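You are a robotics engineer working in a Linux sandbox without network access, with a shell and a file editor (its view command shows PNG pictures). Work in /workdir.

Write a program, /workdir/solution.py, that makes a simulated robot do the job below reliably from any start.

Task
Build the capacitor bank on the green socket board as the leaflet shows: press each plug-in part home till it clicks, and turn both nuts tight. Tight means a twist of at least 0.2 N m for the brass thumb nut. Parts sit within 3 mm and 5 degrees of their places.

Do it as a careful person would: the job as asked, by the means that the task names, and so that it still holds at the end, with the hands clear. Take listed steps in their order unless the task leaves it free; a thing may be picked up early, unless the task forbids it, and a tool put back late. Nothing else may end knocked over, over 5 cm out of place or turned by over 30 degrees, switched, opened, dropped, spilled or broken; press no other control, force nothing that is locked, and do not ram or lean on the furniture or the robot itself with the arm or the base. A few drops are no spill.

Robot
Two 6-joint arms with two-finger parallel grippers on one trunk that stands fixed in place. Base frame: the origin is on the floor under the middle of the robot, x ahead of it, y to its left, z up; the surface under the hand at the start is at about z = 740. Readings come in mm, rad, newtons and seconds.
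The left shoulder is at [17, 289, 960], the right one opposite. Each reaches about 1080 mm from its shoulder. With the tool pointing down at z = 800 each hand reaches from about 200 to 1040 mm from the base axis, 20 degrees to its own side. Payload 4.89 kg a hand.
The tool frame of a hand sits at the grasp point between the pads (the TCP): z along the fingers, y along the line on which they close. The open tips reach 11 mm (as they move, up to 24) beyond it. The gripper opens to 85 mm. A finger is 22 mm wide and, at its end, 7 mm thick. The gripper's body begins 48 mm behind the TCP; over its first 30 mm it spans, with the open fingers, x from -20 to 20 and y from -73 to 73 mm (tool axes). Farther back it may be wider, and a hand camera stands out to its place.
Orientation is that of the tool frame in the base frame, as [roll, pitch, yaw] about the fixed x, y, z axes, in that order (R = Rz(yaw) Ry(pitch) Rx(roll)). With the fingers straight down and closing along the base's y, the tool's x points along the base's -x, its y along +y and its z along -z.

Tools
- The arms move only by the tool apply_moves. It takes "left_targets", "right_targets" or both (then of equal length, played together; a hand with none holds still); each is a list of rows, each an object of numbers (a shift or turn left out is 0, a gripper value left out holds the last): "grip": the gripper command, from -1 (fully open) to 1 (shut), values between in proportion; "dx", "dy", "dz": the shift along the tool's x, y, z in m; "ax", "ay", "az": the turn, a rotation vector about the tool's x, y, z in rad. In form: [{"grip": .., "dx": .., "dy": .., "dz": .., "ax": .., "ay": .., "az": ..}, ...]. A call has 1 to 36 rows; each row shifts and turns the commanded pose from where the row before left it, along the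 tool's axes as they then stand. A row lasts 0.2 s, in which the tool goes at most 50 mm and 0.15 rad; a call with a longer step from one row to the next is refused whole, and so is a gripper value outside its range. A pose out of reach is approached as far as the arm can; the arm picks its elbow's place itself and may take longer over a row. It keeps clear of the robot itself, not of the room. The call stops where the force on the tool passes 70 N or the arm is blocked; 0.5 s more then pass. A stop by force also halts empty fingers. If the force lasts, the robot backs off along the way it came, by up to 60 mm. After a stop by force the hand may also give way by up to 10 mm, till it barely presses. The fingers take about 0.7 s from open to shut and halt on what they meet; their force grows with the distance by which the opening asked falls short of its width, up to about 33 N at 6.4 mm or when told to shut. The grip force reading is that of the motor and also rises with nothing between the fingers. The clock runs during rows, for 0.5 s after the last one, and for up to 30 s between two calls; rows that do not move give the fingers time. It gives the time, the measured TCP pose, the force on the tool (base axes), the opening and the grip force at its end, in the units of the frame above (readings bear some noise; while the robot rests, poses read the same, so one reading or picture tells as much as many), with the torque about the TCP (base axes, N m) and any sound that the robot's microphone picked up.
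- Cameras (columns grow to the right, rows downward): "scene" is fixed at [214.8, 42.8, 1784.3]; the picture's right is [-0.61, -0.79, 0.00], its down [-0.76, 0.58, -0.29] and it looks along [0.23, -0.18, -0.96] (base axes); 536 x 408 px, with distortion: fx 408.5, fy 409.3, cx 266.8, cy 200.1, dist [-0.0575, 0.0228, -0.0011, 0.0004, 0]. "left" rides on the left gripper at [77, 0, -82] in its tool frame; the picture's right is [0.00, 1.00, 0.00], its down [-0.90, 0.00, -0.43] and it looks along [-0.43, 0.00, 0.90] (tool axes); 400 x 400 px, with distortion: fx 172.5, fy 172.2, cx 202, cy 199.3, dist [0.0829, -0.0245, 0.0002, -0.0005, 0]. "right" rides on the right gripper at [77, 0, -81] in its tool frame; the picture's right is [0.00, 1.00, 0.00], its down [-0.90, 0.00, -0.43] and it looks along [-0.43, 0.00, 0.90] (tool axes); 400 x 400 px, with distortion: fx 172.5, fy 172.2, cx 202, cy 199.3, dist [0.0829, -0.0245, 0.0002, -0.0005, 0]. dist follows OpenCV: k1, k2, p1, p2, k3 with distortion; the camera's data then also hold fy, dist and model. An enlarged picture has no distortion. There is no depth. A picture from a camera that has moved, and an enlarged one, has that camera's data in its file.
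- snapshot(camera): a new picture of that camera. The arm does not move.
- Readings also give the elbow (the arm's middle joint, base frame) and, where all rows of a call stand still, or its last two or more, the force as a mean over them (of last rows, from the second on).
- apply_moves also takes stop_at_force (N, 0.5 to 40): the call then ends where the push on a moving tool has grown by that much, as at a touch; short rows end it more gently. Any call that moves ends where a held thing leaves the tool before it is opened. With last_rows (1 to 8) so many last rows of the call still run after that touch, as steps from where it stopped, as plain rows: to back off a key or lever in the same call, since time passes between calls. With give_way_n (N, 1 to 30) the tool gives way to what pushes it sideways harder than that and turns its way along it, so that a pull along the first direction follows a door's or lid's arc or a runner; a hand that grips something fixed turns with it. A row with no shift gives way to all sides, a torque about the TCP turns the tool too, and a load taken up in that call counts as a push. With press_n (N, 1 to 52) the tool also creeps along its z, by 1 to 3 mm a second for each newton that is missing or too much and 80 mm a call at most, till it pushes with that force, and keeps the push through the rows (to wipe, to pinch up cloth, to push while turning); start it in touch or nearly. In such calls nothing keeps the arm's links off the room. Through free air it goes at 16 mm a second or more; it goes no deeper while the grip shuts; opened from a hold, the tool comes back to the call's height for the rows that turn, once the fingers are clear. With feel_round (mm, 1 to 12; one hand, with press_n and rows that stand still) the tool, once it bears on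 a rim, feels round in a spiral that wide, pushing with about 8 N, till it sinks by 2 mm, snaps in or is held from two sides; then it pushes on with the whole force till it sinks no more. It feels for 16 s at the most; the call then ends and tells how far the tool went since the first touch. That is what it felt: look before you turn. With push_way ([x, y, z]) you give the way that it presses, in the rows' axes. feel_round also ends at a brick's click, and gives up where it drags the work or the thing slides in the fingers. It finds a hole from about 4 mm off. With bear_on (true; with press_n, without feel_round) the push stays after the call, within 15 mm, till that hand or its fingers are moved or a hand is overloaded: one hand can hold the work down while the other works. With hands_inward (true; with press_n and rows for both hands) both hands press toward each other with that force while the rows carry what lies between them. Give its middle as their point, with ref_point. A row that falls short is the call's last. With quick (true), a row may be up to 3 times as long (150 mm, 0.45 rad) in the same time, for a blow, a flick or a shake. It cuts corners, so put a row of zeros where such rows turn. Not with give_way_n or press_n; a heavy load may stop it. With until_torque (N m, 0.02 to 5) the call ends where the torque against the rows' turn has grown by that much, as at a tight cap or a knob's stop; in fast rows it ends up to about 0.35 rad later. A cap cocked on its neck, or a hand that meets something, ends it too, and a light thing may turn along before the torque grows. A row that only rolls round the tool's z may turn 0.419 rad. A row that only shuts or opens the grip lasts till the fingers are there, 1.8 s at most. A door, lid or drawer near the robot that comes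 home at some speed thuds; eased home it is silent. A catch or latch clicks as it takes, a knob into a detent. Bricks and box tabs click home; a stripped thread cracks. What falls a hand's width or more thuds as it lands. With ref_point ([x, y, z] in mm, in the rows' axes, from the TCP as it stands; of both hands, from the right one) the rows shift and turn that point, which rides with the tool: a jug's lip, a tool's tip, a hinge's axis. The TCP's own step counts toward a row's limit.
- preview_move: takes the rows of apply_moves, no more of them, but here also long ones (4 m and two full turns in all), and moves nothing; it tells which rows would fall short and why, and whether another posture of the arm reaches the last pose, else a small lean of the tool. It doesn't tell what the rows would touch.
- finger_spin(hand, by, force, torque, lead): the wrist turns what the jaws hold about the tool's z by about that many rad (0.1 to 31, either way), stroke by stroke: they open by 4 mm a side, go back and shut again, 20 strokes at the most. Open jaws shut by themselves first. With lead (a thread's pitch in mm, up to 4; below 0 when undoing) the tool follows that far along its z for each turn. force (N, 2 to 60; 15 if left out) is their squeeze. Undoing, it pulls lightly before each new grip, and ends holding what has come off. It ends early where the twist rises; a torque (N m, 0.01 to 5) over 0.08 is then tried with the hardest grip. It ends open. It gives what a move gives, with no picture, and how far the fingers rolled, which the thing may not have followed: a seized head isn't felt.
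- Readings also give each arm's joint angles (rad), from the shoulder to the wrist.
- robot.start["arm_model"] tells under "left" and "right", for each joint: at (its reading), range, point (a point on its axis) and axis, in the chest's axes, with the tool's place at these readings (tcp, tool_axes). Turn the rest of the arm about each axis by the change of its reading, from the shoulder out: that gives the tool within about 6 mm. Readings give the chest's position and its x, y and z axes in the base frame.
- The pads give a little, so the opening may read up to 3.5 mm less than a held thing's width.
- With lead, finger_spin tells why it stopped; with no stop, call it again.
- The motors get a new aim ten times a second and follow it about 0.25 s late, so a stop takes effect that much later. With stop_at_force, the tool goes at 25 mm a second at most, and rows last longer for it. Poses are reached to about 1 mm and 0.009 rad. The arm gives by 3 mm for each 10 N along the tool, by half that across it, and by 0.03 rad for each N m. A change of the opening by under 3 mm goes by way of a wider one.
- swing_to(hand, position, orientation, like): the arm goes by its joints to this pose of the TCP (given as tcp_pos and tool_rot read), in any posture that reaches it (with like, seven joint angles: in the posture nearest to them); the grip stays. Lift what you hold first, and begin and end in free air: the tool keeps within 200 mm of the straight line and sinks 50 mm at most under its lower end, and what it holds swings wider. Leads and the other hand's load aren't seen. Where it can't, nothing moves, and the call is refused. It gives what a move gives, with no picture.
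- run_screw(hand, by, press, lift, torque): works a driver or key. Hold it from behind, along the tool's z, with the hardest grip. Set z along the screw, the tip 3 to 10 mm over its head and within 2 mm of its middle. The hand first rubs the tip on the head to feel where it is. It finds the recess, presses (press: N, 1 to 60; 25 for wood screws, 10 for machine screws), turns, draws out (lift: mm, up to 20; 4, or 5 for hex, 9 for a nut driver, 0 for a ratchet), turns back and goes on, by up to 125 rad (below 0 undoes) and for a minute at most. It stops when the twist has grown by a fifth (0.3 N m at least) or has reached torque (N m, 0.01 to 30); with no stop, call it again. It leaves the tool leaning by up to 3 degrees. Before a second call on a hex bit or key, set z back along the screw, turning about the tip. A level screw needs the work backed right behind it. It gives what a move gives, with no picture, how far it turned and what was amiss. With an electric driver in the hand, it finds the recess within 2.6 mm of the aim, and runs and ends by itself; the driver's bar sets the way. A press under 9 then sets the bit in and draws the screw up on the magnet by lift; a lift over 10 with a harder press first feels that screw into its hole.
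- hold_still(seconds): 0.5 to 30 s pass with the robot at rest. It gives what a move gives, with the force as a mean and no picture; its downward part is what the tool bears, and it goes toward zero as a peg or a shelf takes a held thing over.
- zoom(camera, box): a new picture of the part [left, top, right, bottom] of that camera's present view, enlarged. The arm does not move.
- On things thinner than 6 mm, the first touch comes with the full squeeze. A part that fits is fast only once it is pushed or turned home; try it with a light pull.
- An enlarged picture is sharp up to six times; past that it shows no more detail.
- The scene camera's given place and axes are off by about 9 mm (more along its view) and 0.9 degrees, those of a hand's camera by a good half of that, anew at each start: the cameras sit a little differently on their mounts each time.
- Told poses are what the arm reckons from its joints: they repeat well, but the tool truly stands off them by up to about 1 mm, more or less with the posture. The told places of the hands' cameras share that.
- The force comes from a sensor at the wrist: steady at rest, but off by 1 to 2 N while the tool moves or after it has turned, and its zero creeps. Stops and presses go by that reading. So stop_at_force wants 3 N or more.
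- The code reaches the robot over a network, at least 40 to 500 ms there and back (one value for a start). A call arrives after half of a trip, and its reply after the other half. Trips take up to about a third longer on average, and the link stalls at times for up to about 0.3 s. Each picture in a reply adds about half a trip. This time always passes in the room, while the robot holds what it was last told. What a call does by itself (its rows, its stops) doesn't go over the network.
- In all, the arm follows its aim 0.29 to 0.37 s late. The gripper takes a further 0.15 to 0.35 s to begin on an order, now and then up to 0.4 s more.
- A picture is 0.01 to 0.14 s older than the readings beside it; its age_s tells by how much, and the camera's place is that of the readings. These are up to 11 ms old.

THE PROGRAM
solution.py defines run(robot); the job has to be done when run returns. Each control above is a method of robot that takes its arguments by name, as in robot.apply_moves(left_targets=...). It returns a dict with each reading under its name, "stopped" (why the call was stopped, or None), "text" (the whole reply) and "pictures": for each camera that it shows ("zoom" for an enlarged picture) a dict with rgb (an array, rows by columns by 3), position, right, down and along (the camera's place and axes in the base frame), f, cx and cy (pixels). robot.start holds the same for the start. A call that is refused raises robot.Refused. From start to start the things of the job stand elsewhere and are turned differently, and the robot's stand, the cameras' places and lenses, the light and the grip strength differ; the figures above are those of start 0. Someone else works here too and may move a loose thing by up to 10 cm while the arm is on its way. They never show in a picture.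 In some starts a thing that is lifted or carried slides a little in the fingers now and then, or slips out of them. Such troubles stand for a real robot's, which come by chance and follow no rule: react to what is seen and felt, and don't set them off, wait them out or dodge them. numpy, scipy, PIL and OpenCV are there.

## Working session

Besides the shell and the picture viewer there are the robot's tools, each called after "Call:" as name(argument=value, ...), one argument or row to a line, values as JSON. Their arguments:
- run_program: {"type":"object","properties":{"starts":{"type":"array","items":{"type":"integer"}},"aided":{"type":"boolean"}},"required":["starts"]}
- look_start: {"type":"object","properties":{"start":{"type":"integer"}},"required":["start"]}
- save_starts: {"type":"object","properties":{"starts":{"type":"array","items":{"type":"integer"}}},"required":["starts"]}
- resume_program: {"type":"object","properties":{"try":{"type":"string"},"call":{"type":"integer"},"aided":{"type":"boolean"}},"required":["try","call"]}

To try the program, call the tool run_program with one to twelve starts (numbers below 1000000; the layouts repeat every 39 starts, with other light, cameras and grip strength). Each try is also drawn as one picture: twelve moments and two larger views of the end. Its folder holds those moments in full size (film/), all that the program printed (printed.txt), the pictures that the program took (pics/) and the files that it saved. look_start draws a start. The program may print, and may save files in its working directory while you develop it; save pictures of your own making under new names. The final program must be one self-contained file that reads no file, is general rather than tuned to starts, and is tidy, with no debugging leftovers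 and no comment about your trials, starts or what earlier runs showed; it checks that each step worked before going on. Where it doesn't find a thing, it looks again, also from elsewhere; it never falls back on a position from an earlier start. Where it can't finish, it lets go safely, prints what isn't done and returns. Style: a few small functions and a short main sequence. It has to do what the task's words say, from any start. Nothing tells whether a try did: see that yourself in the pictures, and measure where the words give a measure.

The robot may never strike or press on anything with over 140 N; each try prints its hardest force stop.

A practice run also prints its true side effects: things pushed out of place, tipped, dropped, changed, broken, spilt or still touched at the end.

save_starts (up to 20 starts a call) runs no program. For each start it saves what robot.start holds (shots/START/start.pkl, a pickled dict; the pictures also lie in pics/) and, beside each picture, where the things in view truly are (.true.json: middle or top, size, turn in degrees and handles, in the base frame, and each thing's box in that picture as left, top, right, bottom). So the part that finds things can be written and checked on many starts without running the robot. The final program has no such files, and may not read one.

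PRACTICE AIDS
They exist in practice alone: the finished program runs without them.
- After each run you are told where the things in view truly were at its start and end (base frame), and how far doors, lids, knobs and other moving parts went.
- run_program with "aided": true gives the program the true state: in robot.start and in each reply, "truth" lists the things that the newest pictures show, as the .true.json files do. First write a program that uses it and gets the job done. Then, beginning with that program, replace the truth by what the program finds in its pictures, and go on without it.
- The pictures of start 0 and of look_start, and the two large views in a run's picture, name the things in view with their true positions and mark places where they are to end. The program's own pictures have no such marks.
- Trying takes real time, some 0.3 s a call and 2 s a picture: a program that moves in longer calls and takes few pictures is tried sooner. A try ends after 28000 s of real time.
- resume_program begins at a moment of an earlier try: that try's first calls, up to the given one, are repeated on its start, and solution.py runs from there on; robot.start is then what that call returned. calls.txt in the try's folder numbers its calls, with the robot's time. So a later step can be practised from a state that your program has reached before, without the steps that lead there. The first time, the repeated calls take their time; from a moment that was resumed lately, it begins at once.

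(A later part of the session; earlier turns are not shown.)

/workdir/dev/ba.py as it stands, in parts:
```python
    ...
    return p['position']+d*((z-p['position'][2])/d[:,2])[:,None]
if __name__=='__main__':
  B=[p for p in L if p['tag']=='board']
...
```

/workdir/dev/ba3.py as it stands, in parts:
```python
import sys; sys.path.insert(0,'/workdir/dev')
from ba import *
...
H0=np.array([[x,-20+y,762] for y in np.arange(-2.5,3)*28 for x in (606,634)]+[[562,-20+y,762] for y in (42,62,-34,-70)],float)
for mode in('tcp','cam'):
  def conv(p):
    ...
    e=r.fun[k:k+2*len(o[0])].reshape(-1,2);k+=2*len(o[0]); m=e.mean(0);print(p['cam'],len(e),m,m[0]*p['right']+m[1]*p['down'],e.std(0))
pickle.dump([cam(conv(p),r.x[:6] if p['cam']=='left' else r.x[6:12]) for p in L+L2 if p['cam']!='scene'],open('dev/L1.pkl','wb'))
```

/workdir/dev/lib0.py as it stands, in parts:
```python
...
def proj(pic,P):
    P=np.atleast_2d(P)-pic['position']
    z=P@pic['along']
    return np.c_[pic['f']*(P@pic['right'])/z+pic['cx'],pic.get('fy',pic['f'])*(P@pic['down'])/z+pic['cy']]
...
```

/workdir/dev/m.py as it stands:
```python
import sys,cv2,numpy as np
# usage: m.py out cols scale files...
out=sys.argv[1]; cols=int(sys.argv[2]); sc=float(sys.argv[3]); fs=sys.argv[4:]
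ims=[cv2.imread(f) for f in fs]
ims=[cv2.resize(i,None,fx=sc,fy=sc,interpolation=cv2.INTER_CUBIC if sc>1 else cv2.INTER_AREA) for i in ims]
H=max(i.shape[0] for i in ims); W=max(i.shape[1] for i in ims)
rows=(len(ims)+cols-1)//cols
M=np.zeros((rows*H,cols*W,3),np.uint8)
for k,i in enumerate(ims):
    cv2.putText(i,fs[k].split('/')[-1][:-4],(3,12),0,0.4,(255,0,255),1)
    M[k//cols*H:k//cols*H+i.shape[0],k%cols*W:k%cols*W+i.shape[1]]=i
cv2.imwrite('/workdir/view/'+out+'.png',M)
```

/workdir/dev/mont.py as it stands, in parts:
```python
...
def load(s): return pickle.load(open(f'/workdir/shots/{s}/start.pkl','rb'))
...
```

Call:
resume_program(
  try="runs/007_start1",
  call=115,
)

```text
start 1: the program ran to its end; ended at 181 s after 34 calls; force stops 0; side effects: none; picture: runs/009_start1/film.png
truly, at the start (base frame, mm): red clamp bar middle [483.0, -78.0, 755.0], turned -81.0 degrees; yellow tank capacitor middle [363.0, 156.0, 750.0], turned 124.0 degrees; yellow tank capacitor middle [440.0, 64.0, 750.0], turned -93.0 degrees; yellow tank capacitor middle [354.0, 87.0, 750.0], turned -23.0 degrees; yellow tank capacitor middle [317.0, 199.0, 750.0], turned -72.0 degrees; yellow tank capacitor middle [732.0, 295.0, 750.0], turned -46.0 degrees; yellow tank capacitor middle [707.0, 142.0, 750.0], turned 165.0 degrees; blue current sensor middle [704.0, 13.0, 748.0], turned -177.0 degrees; white bleeder resistor middle [566.0, -261.0, 753.0], turned 141.0 degrees; brass thumb nut middle [782.0, -192.0, 749.0], turned -73.0 degrees; brass thumb nut middle [762.0, -260.0, 749.0], turned 77.0 degrees; antistatic pad middle [545.0, 208.0, 747.0], turned -90.0 degrees; antistatic pad middle [648.0, 210.0, 747.0], turned -94.0 degrees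; socket board middle [600.0, -20.0, 778.0], turned -90.0 degrees; bar rest middle [483.0, -78.0, 745.0], turned -81.0 degrees; antistatic pad middle [652.0, -246.0, 747.0], turned -90.0 degrees
truly, at the end (base frame, mm): red clamp bar middle [483.0, -78.0, 755.0], turned -81.0 degrees; yellow tank capacitor middle [363.0, 156.0, 750.0], turned 124.0 degrees; yellow tank capacitor middle [440.0, 64.0, 750.0], turned -93.0 degrees; yellow tank capacitor middle [620.0, 50.0, 774.0], turned -90.0 degrees; yellow tank capacitor middle [317.0, 199.0, 750.0], turned -72.0 degrees; yellow tank capacitor middle [732.0, 295.0, 750.0], turned -46.0 degrees; yellow tank capacitor middle [707.0, 142.0, 750.0], turned 165.0 degrees; blue current sensor middle [704.0, 13.0, 748.0], turned -177.0 degrees; brass thumb nut middle [762.0, -260.0, 749.0], turned 77.0 degrees; socket board middle [600.0, -20.0, 778.0], turned -90.0 degrees; antistatic pad middle [648.0, 210.0, 747.0], turned -94.0 degrees; antistatic pad middle [545.0, 208.0, 747.0], turned -90.0 degrees; bar rest middle [483.0, -78.0, 745.0], turned -81.0 degrees; leaflet middle [863.0, 55.0, 873.0], turned -93.0 degrees; antistatic pad middle [652.0, -246.0, 747.0], turned -90.0 degrees; small parts carton middle [825.0, -308.0, 785.0], turned -90.0 degrees
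.4, 1.6, 1.0] 42.0 None []
side 138.8 [620.9, 47.5, 812.6] [-3.142, -0.002, -1.573] [0.3, 1.6, 0.5] 42.0 None []
down 2.5 0 140.6 [620.8, 49.3, 807.3] [3.14, 0.007, -1.572] [-0.6, 5.0, 4.9] 42.0 None []
up 142.1 [621.4, 49.5, 812.4] [3.141, -0.001, -1.573] [0.3, 1.5, 0.5] 42.0 None []
side 143.4 [621.4, 46.6, 812.5] [3.141, -0.001, -1.573] [0.5, 2.3, 0.6] 42.0 None []
down 3.5 0 145.2 [621.4, 46.7, 809.1] [3.14, -0.001, -1.573] [-1.5, 0.8, 8.8] 42.0 None []
up 146.6 [621.2, 49.8, 812.5] [3.141, -0.001, -1.573] [0.3, 1.6, 0.6] 42.0 None []
side 148.0 [621.1, 51.6, 812.6] [3.141, -0.001, -1.573] [0.4, 1.6, 0.4] 42.0 None []
down -2 0 149.8 [620.6, 50.4, 807.1] [-3.141, -0.007, -1.573] [-0.4, -1.6, 5.8] 42.0 None []
up 151.3 [620.4, 50.3, 812.3] [-3.142, 0.0, -1.573] [0.6, 2.0, 0.2] 42.0 None []
side 152.5 [620.6, 52.5, 812.2] [-3.142, -0.002, -1.573] [0.8, 1.9, 0.5] 42.0 None []
down -3 0 154.4 [621.2, 52.1, 807.9] [3.141, -0.009, -1.572] [-0.9, -2.3, 7.6] 42.0 None []
up 155.8 [621.1, 49.9, 812.6] [-3.142, 0.0, -1.573] [0.1, 1.8, 0.0] 42.0 None []
side 157.1 [619.1, 50.0, 812.7] [-3.142, -0.002, -1.573] [0.3, 1.9, 0.3] 42.0 None []
down 0 2 158.9 [619.3, 50.3, 806.8] [-3.142, 0.0, -1.573] [0.3, 1.8, 4.8] 42.0 None []
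up 160.3 [620.7, 50.1, 812.1] [-3.142, -0.002, -1.573] [0.3, 1.5, 0.3] 42.0 None []
side 161.6 [617.6, 50.0, 812.7] [-3.142, -0.002, -1.573] [0.7, 2.0, 0.6] 42.0 None []
down 0 3 163.4 [619.2, 50.2, 807.3] [-3.138, 0.0, -1.573] [1.9, 1.9, 5.6] 42.0 None []
up 164.9 [620.9, 50.4, 812.8] [-3.141, -0.002, -1.572] [0.5, 1.6, 0.2] 42.0 None []
side 166.1 [619.8, 47.0, 812.3] [-3.141, -0.002, -1.572] [0.5, 2.0, 0.4] 42.0 None []
feel 172.0 [620.2, 50.1, 800.9] [3.14, -0.005, -1.572] [0.6, 2.6, 1.6] 42.0 stopped in row 2 (right hand): it sank and bears again, or is held from two sides; the commanded pose is now the measured one ['the right tool went since the first touch: [0.2, 2.8, -8.4]', 'heard: snap', 'stopped in row 2 (right hand): it sank and bears again, or is held from two sides; the commanded pose is now the measured one']
still 173.2 [620.2, 50.1, 800.9] [3.14, -0.005, -1.572] [0.8, 2.3, 0.8] 42.0 None []
press 175.6 [620.2, 50.2, 800.8] [3.14, -0.009, -1.572] [-4.2, -0.5, 19.6] 42.0 None []
still 176.8 [620.3, 50.2, 800.8] [3.14, -0.009, -1.572] [-4.5, -1.0, 19.8] 42.0 None []
open 178.6 [620.2, 50.2, 800.8] [3.14, -0.01, -1.572] [0.1, 2.1, 0.8] 50.8 None []
up 180.2 [620.6, 49.9, 840.9] [3.139, -0.002, -1.573] [0.6, 1.6, 0.5] 50.8 None []
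```

```bash
cd /workdir; d=$(ls -d runs/* | tail -1); echo $d; cut -c1-260 $d/printed.txt; f=($(ls $d/pics/*.png | tail -3)); python3 dev/m.py a 3 1 ${f[@]}
```

```text
runs/009_start1
side 129.8 [620.4, 49.9, 812.6] [3.142, -0.002, -1.573] [0.8, 1.4, 0.6] 42.0 None []
down 0 0 131.6 [620.5, 50.5, 806.8] [3.141, 0.003, -1.573] [0.5, 4.3, 4.3] 42.0 None []
up 133.1 [621.2, 49.2, 812.2] [-3.141, -0.002, -1.573] [0.4, 1.6, 0.4] 42.0 None []
side 134.3 [620.9, 48.4, 812.2] [-3.141, -0.002, -1.573] [0.2, 2.0, 0.4] 42.0 None []
down 1.5 0 136.2 [620.5, 49.9, 807.1] [3.14, 0.003, -1.573] [-0.9, 3.6, 5.8] 42.0 None []
up 137.6 [621.1, 49.4, 812.5] [-3.142, -0.002, -1.573] [0.4, 1.6, 1.0] 42.0 None []
side 138.8 [620.9, 47.5, 812.6] [-3.142, -0.002, -1.573] [0.3, 1.6, 0.5] 42.0 None []
down 2.5 0 140.6 [620.8, 49.3, 807.3] [3.14, 0.007, -1.572] [-0.6, 5.0, 4.9] 42.0 None []
up 142.1 [621.4, 49.5, 812.4] [3.141, -0.001, -1.573] [0.3, 1.5, 0.5] 42.0 None []
side 143.4 [621.4, 46.6, 812.5] [3.141, -0.001, -1.573] [0.5, 2.3, 0.6] 42.0 None []
down 3.5 0 145.2 [621.4, 46.7, 809.1] [3.14, -0.001, -1.573] [-1.5, 0.8, 8.8] 42.0 None []
up 146.6 [621.2, 49.8, 812.5] [3.141, -0.001, -1.573] [0.3, 1.6, 0.6] 42.0 None []
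side 148.0 [621.1, 51.6, 812.6] [3.141, -0.001, -1.573] [0.4, 1.6, 0.4] 42.0 None []
down -2 0 149.8 [620.6, 50.4, 807.1] [-3.141, -0.007, -1.573] [-0.4, -1.6, 5.8] 42.0 None []
up 151.3 [620.4, 50.3, 812.3] [-3.142, 0.0, -1.573] [0.6, 2.0, 0.2] 42.0 None []
side 152.5 [620.6, 52.5, 812.2] [-3.142, -0.002, -1.573] [0.8, 1.9, 0.5] 42.0 None []
down -3 0 154.4 [621.2, 52.1, 807.9] [3.141, -0.009, -1.572] [-0.9, -2.3, 7.6] 42.0 None []
up 155.8 [621.1, 49.9, 812.6] [-3.142, 0.0, -1.573] [0.1, 1.8, 0.0] 42.0 None []
side 157.1 [619.1, 50.0, 812.7] [-3.142, -0.002, -1.573] [0.3, 1.9, 0.3] 42.0 None []
down 0 2 158.9 [619.3, 50.3, 806.8] [-3.142, 0.0, -1.573] [0.3, 1.8, 4.8] 42.0 None []
up 160.3 [620.7, 50.1, 812.1] [-3.142, -0.002, -1.573] [0.3, 1.5, 0.3] 42.0 None []
side 161.6 [617.6, 50.0, 812.7] [-3.142, -0.002, -1.573] [0.7, 2.0, 0.6] 42.0 None []
down 0 3 163.4 [619.2, 50.2, 807.3] [-3.138, 0.0, -1.573] [1.9, 1.9, 5.6] 42.0 None []
up 164.9 [620.9, 50.4, 812.8] [-3.141, -0.002, -1.572] [0.5, 1.6, 0.2] 42.0 None []
side 166.1 [619.8, 47.0, 812.3] [-3.141, -0.002, -1.572] [0.5, 2.0, 0.4] 42.0 None []
feel 172.0 [620.2, 50.1, 800.9] [3.14, -0.005, -1.572] [0.6, 2.6, 1.6] 42.0 stopped in row 2 (right hand): it sank and bears again, or is held from two sides; the commanded pose is now the measured one ['the right tool went since the first touch: [0.2, 2.8, -8
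still 173.2 [620.2, 50.1, 800.9] [3.14, -0.005, -1.572] [0.8, 2.3, 0.8] 42.0 None []
press 175.6 [620.2, 50.2, 800.8] [3.14, -0.009, -1.572] [-4.2, -0.5, 19.6] 42.0 None []
still 176.8 [620.3, 50.2, 800.8] [3.14, -0.009, -1.572] [-4.5, -1.0, 19.8] 42.0 None []
open 178.6 [620.2, 50.2, 800.8] [3.14, -0.01, -1.572] [0.1, 2.1, 0.8] 50.8 None []
up 180.2 [620.6, 49.9, 840.9] [3.139, -0.002, -1.573] [0.6, 1.6, 0.5] 50.8 None []
```

View /workdir/view/a.png

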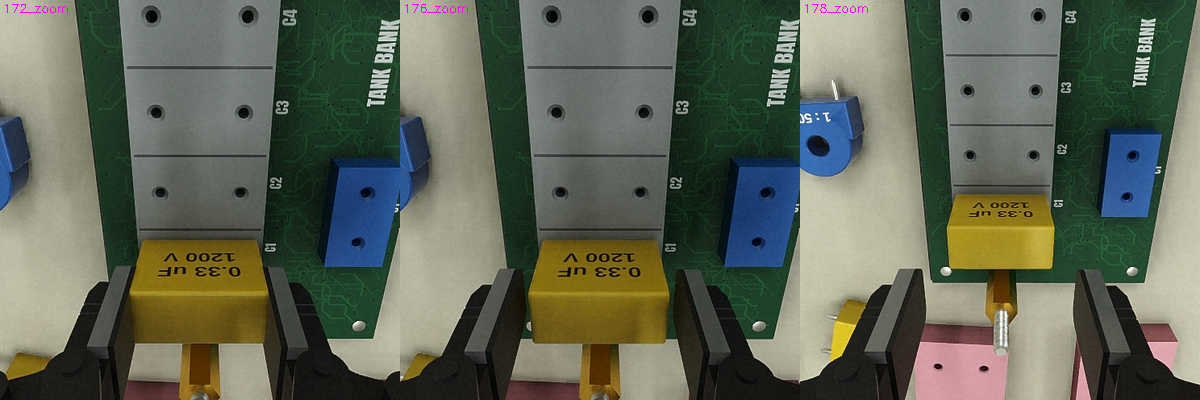

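```bash
cd /workdir; sed -i "s/for mode in('tcp','cam'):/for mode in('tcp',):/" dev/ba3.py; python3 dev/ba3.py >/dev/null; cat > dev/meas.py <<'E'
import sys; sys.path.insert(0,'/workdir/dev')
from lib0 import *
L=pickle.load(open('dev/L1.pkl','rb'))
def rect(p,o,u,v,ru,rv,s=8,grid=5):
    a=np.arange(ru[0],ru[1],1/s); b=np.arange(rv[0],rv[1],1/s)
    P=np.array(o)+a[None,:,None]*np.array(u)+b[:,None,None]*np.array(v)
    uv=proj(p,P.reshape(-1,3)).reshape(len(b),len(a),2).astype(np.float32)
    im=cv2.remap(p['rgb'],uv,None,cv2.INTER_CUBIC)[:,:,::-1].copy()
    ov=im.copy()
    for x in range(int(np.ceil(ru[0]/grid)*grid),int(ru[1]),grid):
        X=int((x-ru[0])*s); cv2.line(ov,(X,0),(X,im.shape[0]),(255,0,255),1); 
        if x%(2*grid)==0: cv2.putText(im,str(x),(X+1,10),0,.35,(255,255,0),1);cv2.putText(ov,str(x),(X+1,10),0,.35,(255,255,0),1)
    for y in range(int(np.ceil(rv[0]/grid)*grid),int(rv[1]),grid):
        Y=int((y-rv[0])*s); cv2.line(ov,(0,Y),(im.shape[1],Y),(255,0,255),1); 
        if y%(2*grid)==0: cv2.putText(im,str(y),(0,Y-1),0,.35,(255,255,0),1);cv2.putText(ov,str(y),(0,Y-1),0,.35,(255,255,0),1)
    return cv2.addWeighted(im,.65,ov,.35,0)
def tag(t): return [p for p in L if p['tag']==t]
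def mont(ims,cols,name='a'):
    H=max(i.shape[0] for i in ims); W=max(i.shape[1] for i in ims); rows=(len(ims)+cols-1)//cols
    M=np.zeros((rows*H,cols*W,3),np.uint8)
    for k,i in enumerate(ims): M[k//cols*H:k//cols*H+i.shape[0],k%cols*W:k%cols*W+i.shape[1]]=i
    cv2.imwrite(f'/workdir/view/{name}.png',M)
def d(a): return np.array([np.cos(np.radians(a)),np.sin(np.radians(a)),0])
if __name__=='__main__':
    r=(-30,30); Z=[0,0,-1]
    ims=[rect(tag('sensor')[0],[704,13,756],d(3),d(-87),r,r),
     rect(tag('cap')[0],[354,87,760],d(67),d(-23),r,r),
     rect(tag('res')[1],np.array([566,-261,753])-7*d(51),d(141),Z,r,r),
     rect(tag('res')[0],[566,-261,766],d(141),d(51),r,r),
     rect(tag('nut')[0],[782,-192,758],d(90),d(0),r,r),
     rect(tag('nut')[1],[782,-192,749],d(90),Z,r,r),
     rect(tag('post')[0],[620,-120.5,790],d(90),Z,r,(-35,45),6),
     rect(tag('bar')[0],np.array([483,-78,760])+100*d(-81),d(99),d(9),r,r),
     ]
    mont(ims,4)
    B=tag('board')
    mont([rect(B[0],[600,-20.5,762],d(90),d(0),(-130,130),(-70,70),4,10),rect(B[1],[600,-20.5,750],d(90),d(0),(-130,130),(-70,70),4,10),rect(B[2],[600,-20.5,750],d(90),d(0),(-130,130),(-70,70),4,10),rect(B[4],[600,-20.5,762],d(90),d(0),(-130,130),(-70,70),4,10)],2,'b')
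E
python3 dev/meas.py
```

```text
(no output)
```

View /workdir/view/a.png

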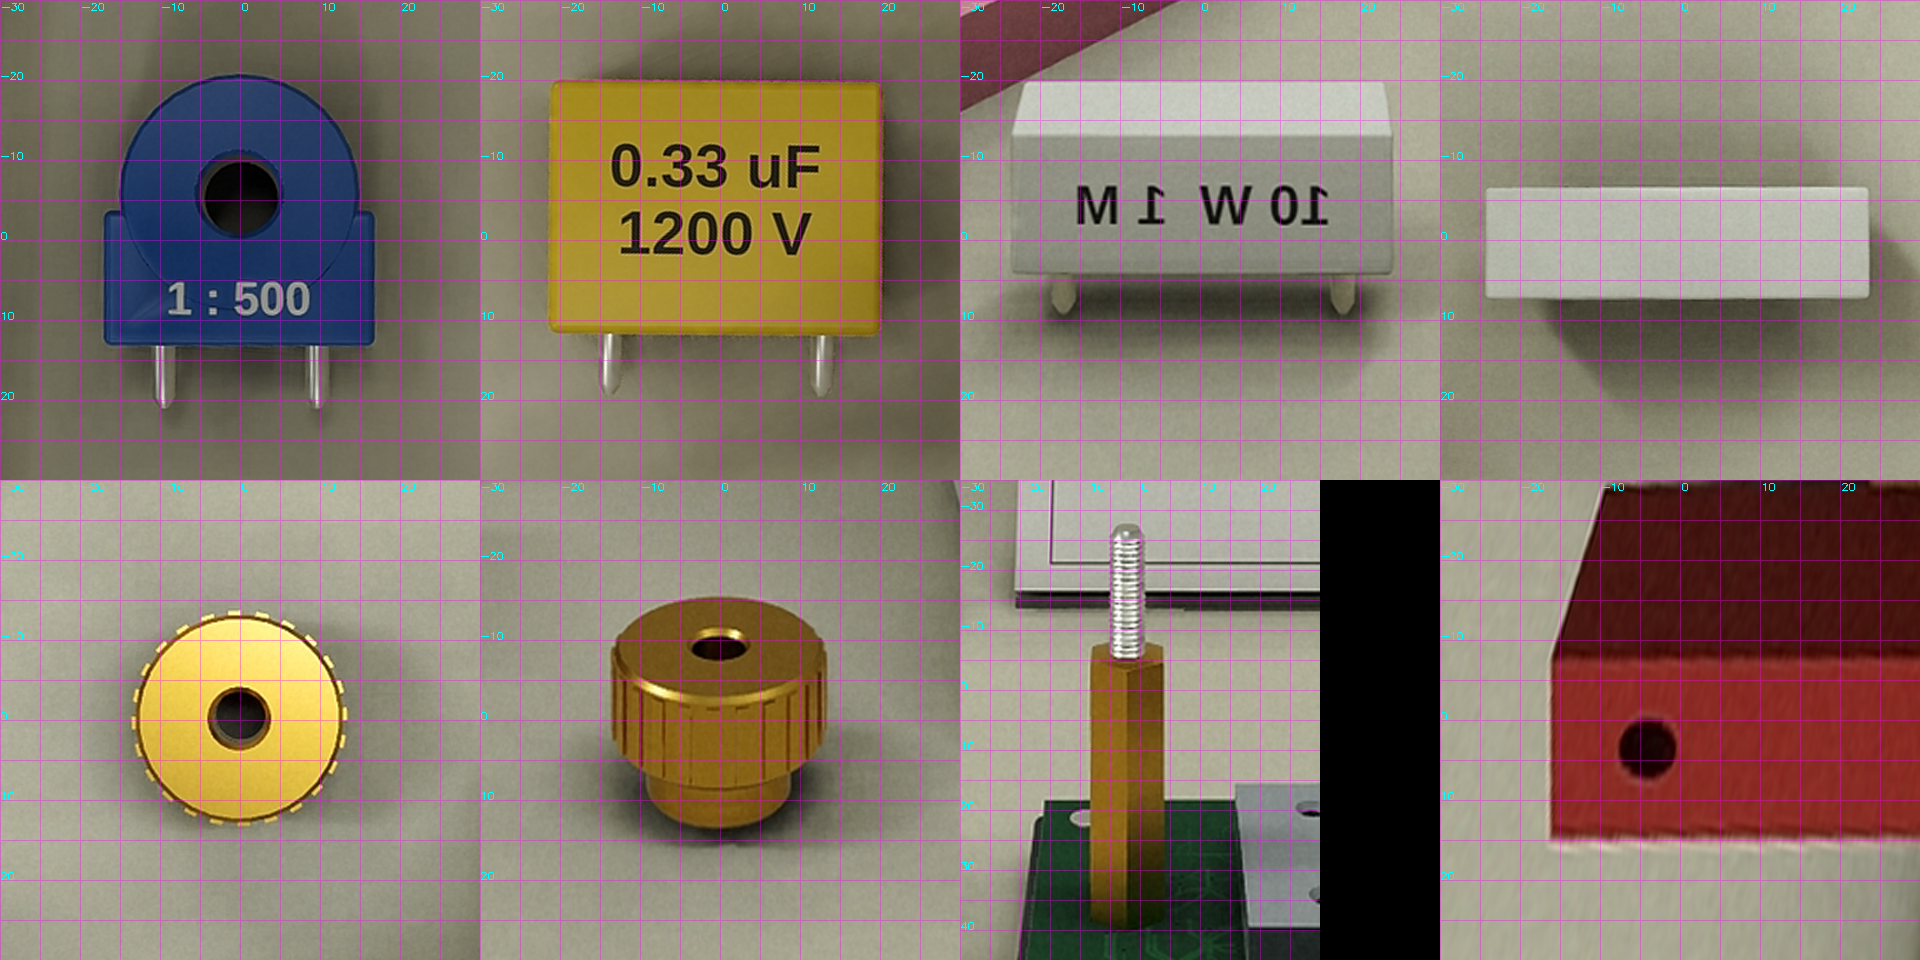

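View /workdir/view/b.png

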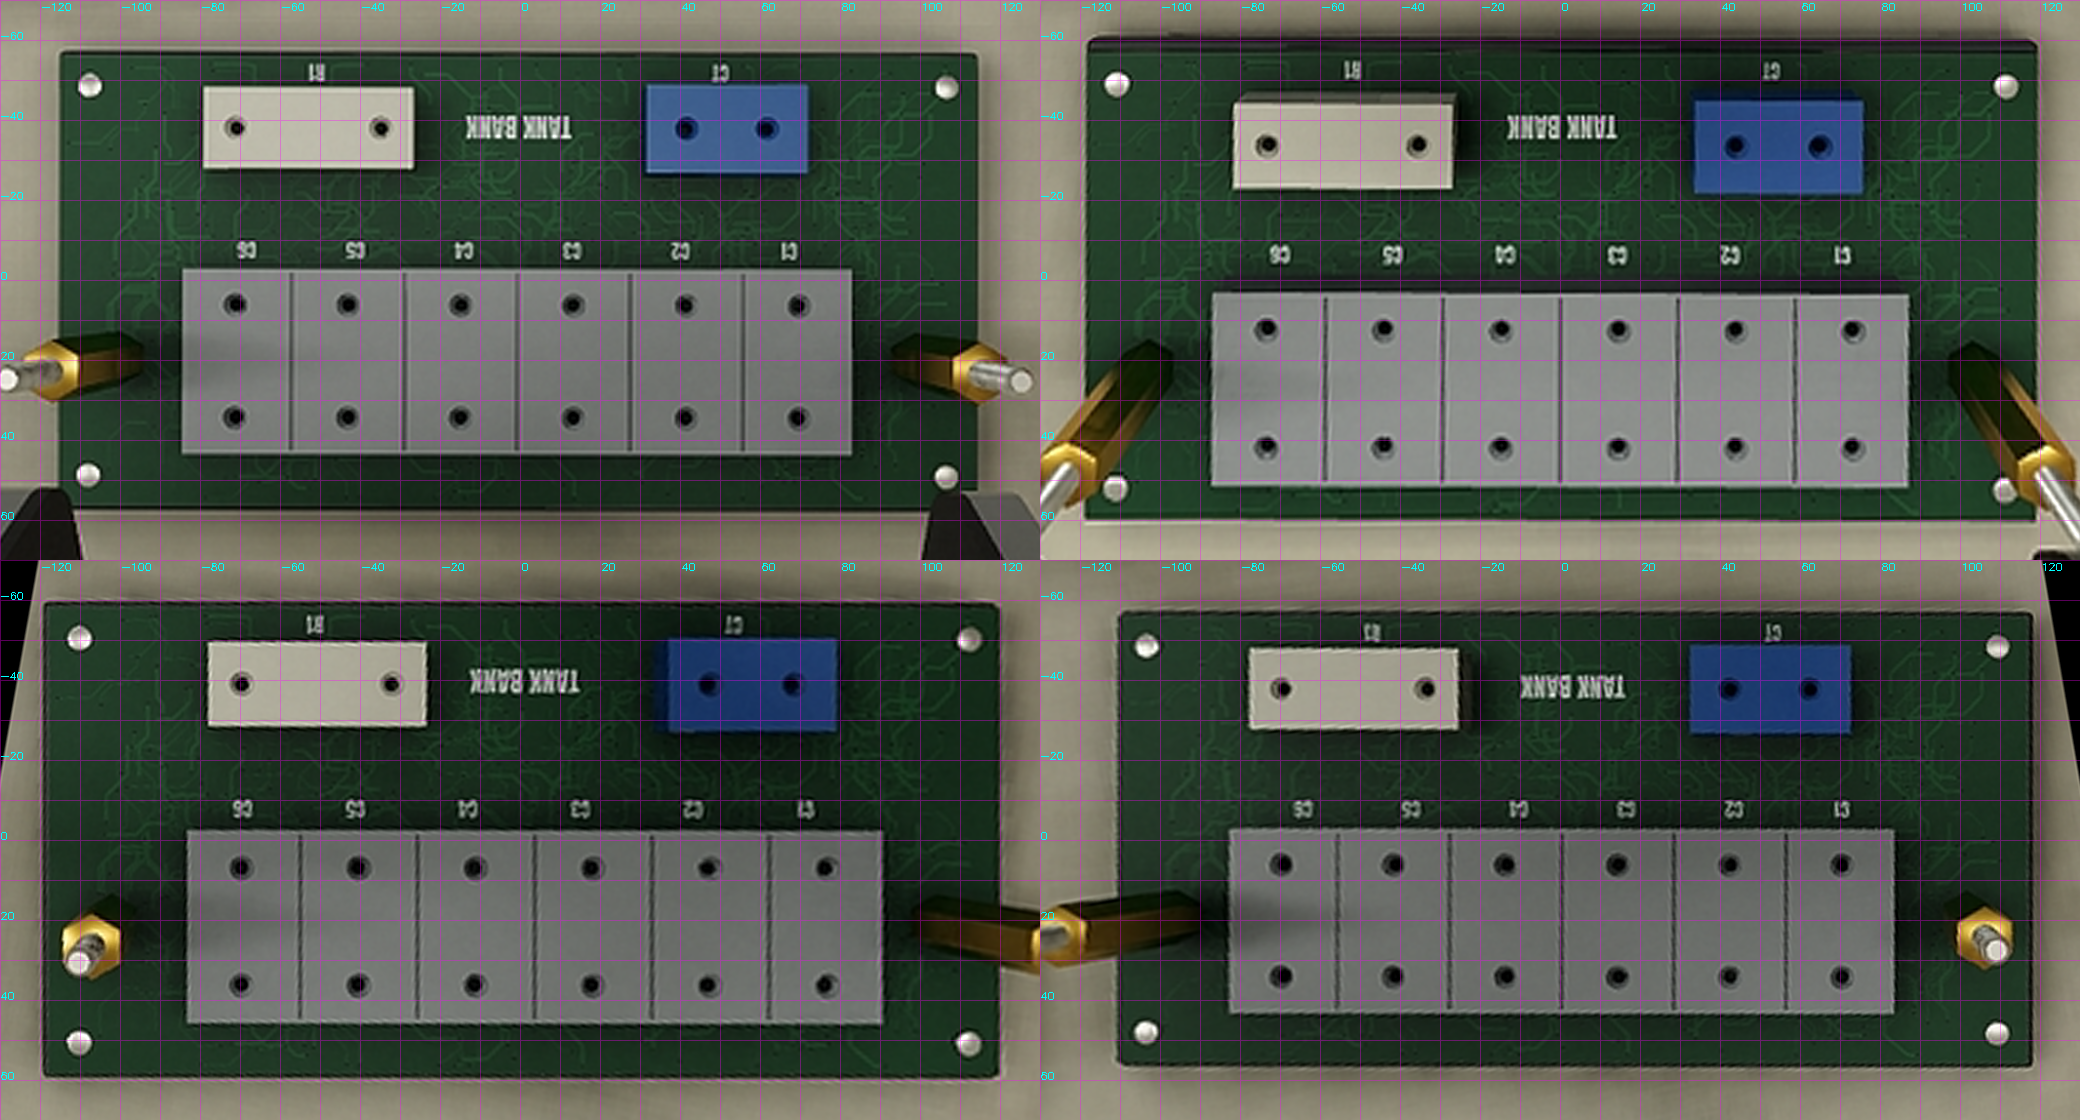

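```bash
cd /workdir; ls; ls dev runs shots | head -120; cat dev/lib0.py
```

```text
dev
pics
runs
shots
solution.py
start0
view
dev:
L1.pkl
ba.py
ba2.py
ba3.py
cal1.npy
e1.py
e2.py
e3.py
e4.py
e5.py
lib0.py
m.py
meas.py
mont.py
surv.py

runs:
002_start1
004_start0
005_start1
006_start1
007_start1
008_start1
009_start1

shots:
0
1
10
11
12
13
14
15
16
17
18
19
2
20
21
22
23
24
25
26
27
28
29
3
30
31
32
33
34
35
36
37
38
4
5
6
7
8
9
import numpy as np, cv2, time, pickle
from scipy.spatial.transform import Rotation as Rot
np.set_printoptions(precision=2,suppress=True,linewidth=160)
DOWN=np.array([[-1.,0,0],[0,1,0],[0,0,-1]])
def Rz(a): return Rot.from_euler('z',a,degrees=True).as_matrix()
def Ry(a): return Rot.from_euler('y',a,degrees=True).as_matrix()
def Rx(a): return Rot.from_euler('x',a,degrees=True).as_matrix()
class Bot:
    def __init__(s,robot):
        s.r=robot; s.last=robot.start; s.log=[]
    def pose(s,h):
        return np.array(s.last[h+'_tcp_pos']),Rot.from_euler('xyz',s.last[h+'_tool_rot']).as_matrix()
    def call(s,name,**k):
        t=time.time()
        r=getattr(s.r,name)(**k)
        if 'left_tcp_pos' in r: s.last=r
        s.dt=time.time()-t
        return r
    def move(s,h,p,R=None,grip=None,step=45,astep=.14,extra=0,**k):
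        p0,R0=s.pose(h)
        if R is None: R=R0
        p=np.array(p,float)
        rv=Rot.from_matrix(R0.T@R).as_rotvec()
        n=max(1,int(np.ceil(max(np.linalg.norm(p-p0)/step,np.linalg.norm(rv)/astep))))
        rows=[];Rc=R0
        for i in range(n):
            d=Rc.T@(p-p0)/n/1000
            row=dict(dx=d[0],dy=d[1],dz=d[2],ax=rv[0]/n,ay=rv[1]/n,az=rv[2]/n)
            if grip is not None: row['grip']=grip
            rows.append({a:float(b) for a,b in row.items()}); Rc=Rc@Rot.from_rotvec(rv/n).as_matrix()
        rows+=[{'dx':0.}]*extra
        for i in range(0,len(rows),36):
            r=s.call('apply_moves',**{h+'_targets':rows[i:i+36]},**k)
            if r['stopped']: break
        p1,R1=s.pose(h)
        print(h,'move',p,'err',p1-p,np.round(np.degrees(Rot.from_matrix(R@R1.T).as_rotvec()),2),'F',r[h+'_force'],'w',r[h+'_grip_width'],r['stopped'],'t',r['t'],'%.2f'%s.dt,list(r['pictures']),[ (k,v) for k,v in r.items() if 'sound' in k])
        return r
    def grip(s,h,g):
        r=s.call('apply_moves',**{h+'_targets':[{'grip':g}]})
        print(h,'grip',g,r[h+'_grip_width'],r[h+'_gripper_force'],r['t'])
        return r
    def zoom(s,c,box=None,tag=''):
        r=s.r.zoom(camera=c,box=[float(b) for b in box]) if box is not None else s.r.snapshot(camera=c)
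        p=dict(list(r['pictures'].values())[0]); p['tag']=tag; p['cam']=c
        if c!='scene': p['tool']=s.pose(c)
        p['truth']=r.get('truth')
        s.log.append(p); return p
    def save(s,f='log.pkl'): pickle.dump(s.log,open(f,'wb'))
def proj(pic,P):
    P=np.atleast_2d(P)-pic['position']
    z=P@pic['along']
    return np.c_[pic['f']*(P@pic['right'])/z+pic['cx'],pic.get('fy',pic['f'])*(P@pic['down'])/z+pic['cy']]
class Kin:
    def __init__(s,m,chest):
        idx=[0,1,3,4,5,6]
        s.at=np.array(m['at'])[idx]; s.rng=np.array(m['range'])[idx]
        s.pt=np.array(m['point'])[idx]+chest; s.ax=np.array(m['axis'])[idx]
        s.ax/=np.linalg.norm(s.ax,axis=1)[:,None]
        s.tcp=np.array(m['tcp'])+chest; s.R=Rot.from_matrix(np.array(m['tool_axes']).T).as_matrix()
    def fk(s,q):
        R=np.eye(3);t=np.zeros(3);P=[];A=[]
        for p,a,d in zip(s.pt,s.ax,q-s.at):
            P.append(R@p+t);A.append(R@a)
            r=cv2.Rodrigues(a*d)[0]
            t=t+R@(p-r@p);R=R@r
        return R@s.tcp+t,R@s.R,np.array(P),np.array(A)
    def ik(s,p,R,q=None):
        q=(s.at if q is None else q).copy()
        for i in range(60):
            p1,R1,P,A=s.fk(q)
            e=np.r_[(p-p1)/300,cv2.Rodrigues(R@R1.T)[0].ravel()]
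            if np.linalg.norm(e)<1e-4:
                q[5]=(q[5]+np.pi)%(2*np.pi)-np.pi
                return q
            J=np.r_[np.cross(A,p1-P).T/300,A.T]
            d=np.linalg.solve(J.T@J+1e-4*np.eye(6),J.T@e)
            q+=d/max(1,np.abs(d).max()/.3)
        return None
def joints(s,h): return np.array(s.last[h+'_joint angles'])[[0,1,3,4,5,6]]
def goto(s,h,p,R,**k):
    K=Kin(s.r.start['arm_model'][h],np.array(s.r.start['chest position']))
    q0=joints(s,h); p=np.array(p,float); q1=K.ik(p,R,q0)
    if q1 is None or (q1<K.rng[:,0]).any() or (q1>K.rng[:,1]).any(): print('NO IK',h,p,q1); return None
    p0,R0=s.pose(h)
    n=max(1,int(np.ceil(np.linalg.norm(p-p0)/48)))
    while True:
        Rs=[R0]+[K.fk(q0+(q1-q0)*i/n)[1] for i in range(1,n)]+[R]
        rv=[Rot.from_matrix(a.T@b).as_rotvec() for a,b in zip(Rs,Rs[1:])]
        if max(np.linalg.norm(v) for v in rv)<.148: break
        n+=1
    rows=[dict(zip(('dx','dy','dz','ax','ay','az'),map(float,np.r_[a.T@(p-p0)/n/1000,v]))) for a,v in zip(Rs,rv)]
    for i in range(0,len(rows),36):
        r=s.call('apply_moves',**{h+'_targets':rows[i:i+36]},**k)
        if r['stopped']: break
    p1,R1=s.pose(h)
    print(h,'goto',p,'err',p1-p,np.round(np.degrees(Rot.from_matrix(R@R1.T).as_rotvec()),2),'F',r[h+'_force'],'q',joints(s,h),joints(s,h)-q1,r['stopped'],'t',r['t'])
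    return r
Bot.goto=goto
CAM=np.array([77,0,-82.])
def look(s,h,target,R,dist,size,tag='',off=0):
    # put the target on a ray `off` degrees from the camera's axis
    a=np.radians(25.4+off); ray=R@np.array([-np.sin(a),0,np.cos(a)])
    p=np.array(target)-dist*ray-R@CAM
    if s.goto(h,p,R) is None: return
    half=172.5*size/2/dist; cy=199.3+172.5*np.tan(np.radians(off))
    return s.zoom(h,[202-half,cy-half,202+half,cy+half],tag)
Bot.look=look
```

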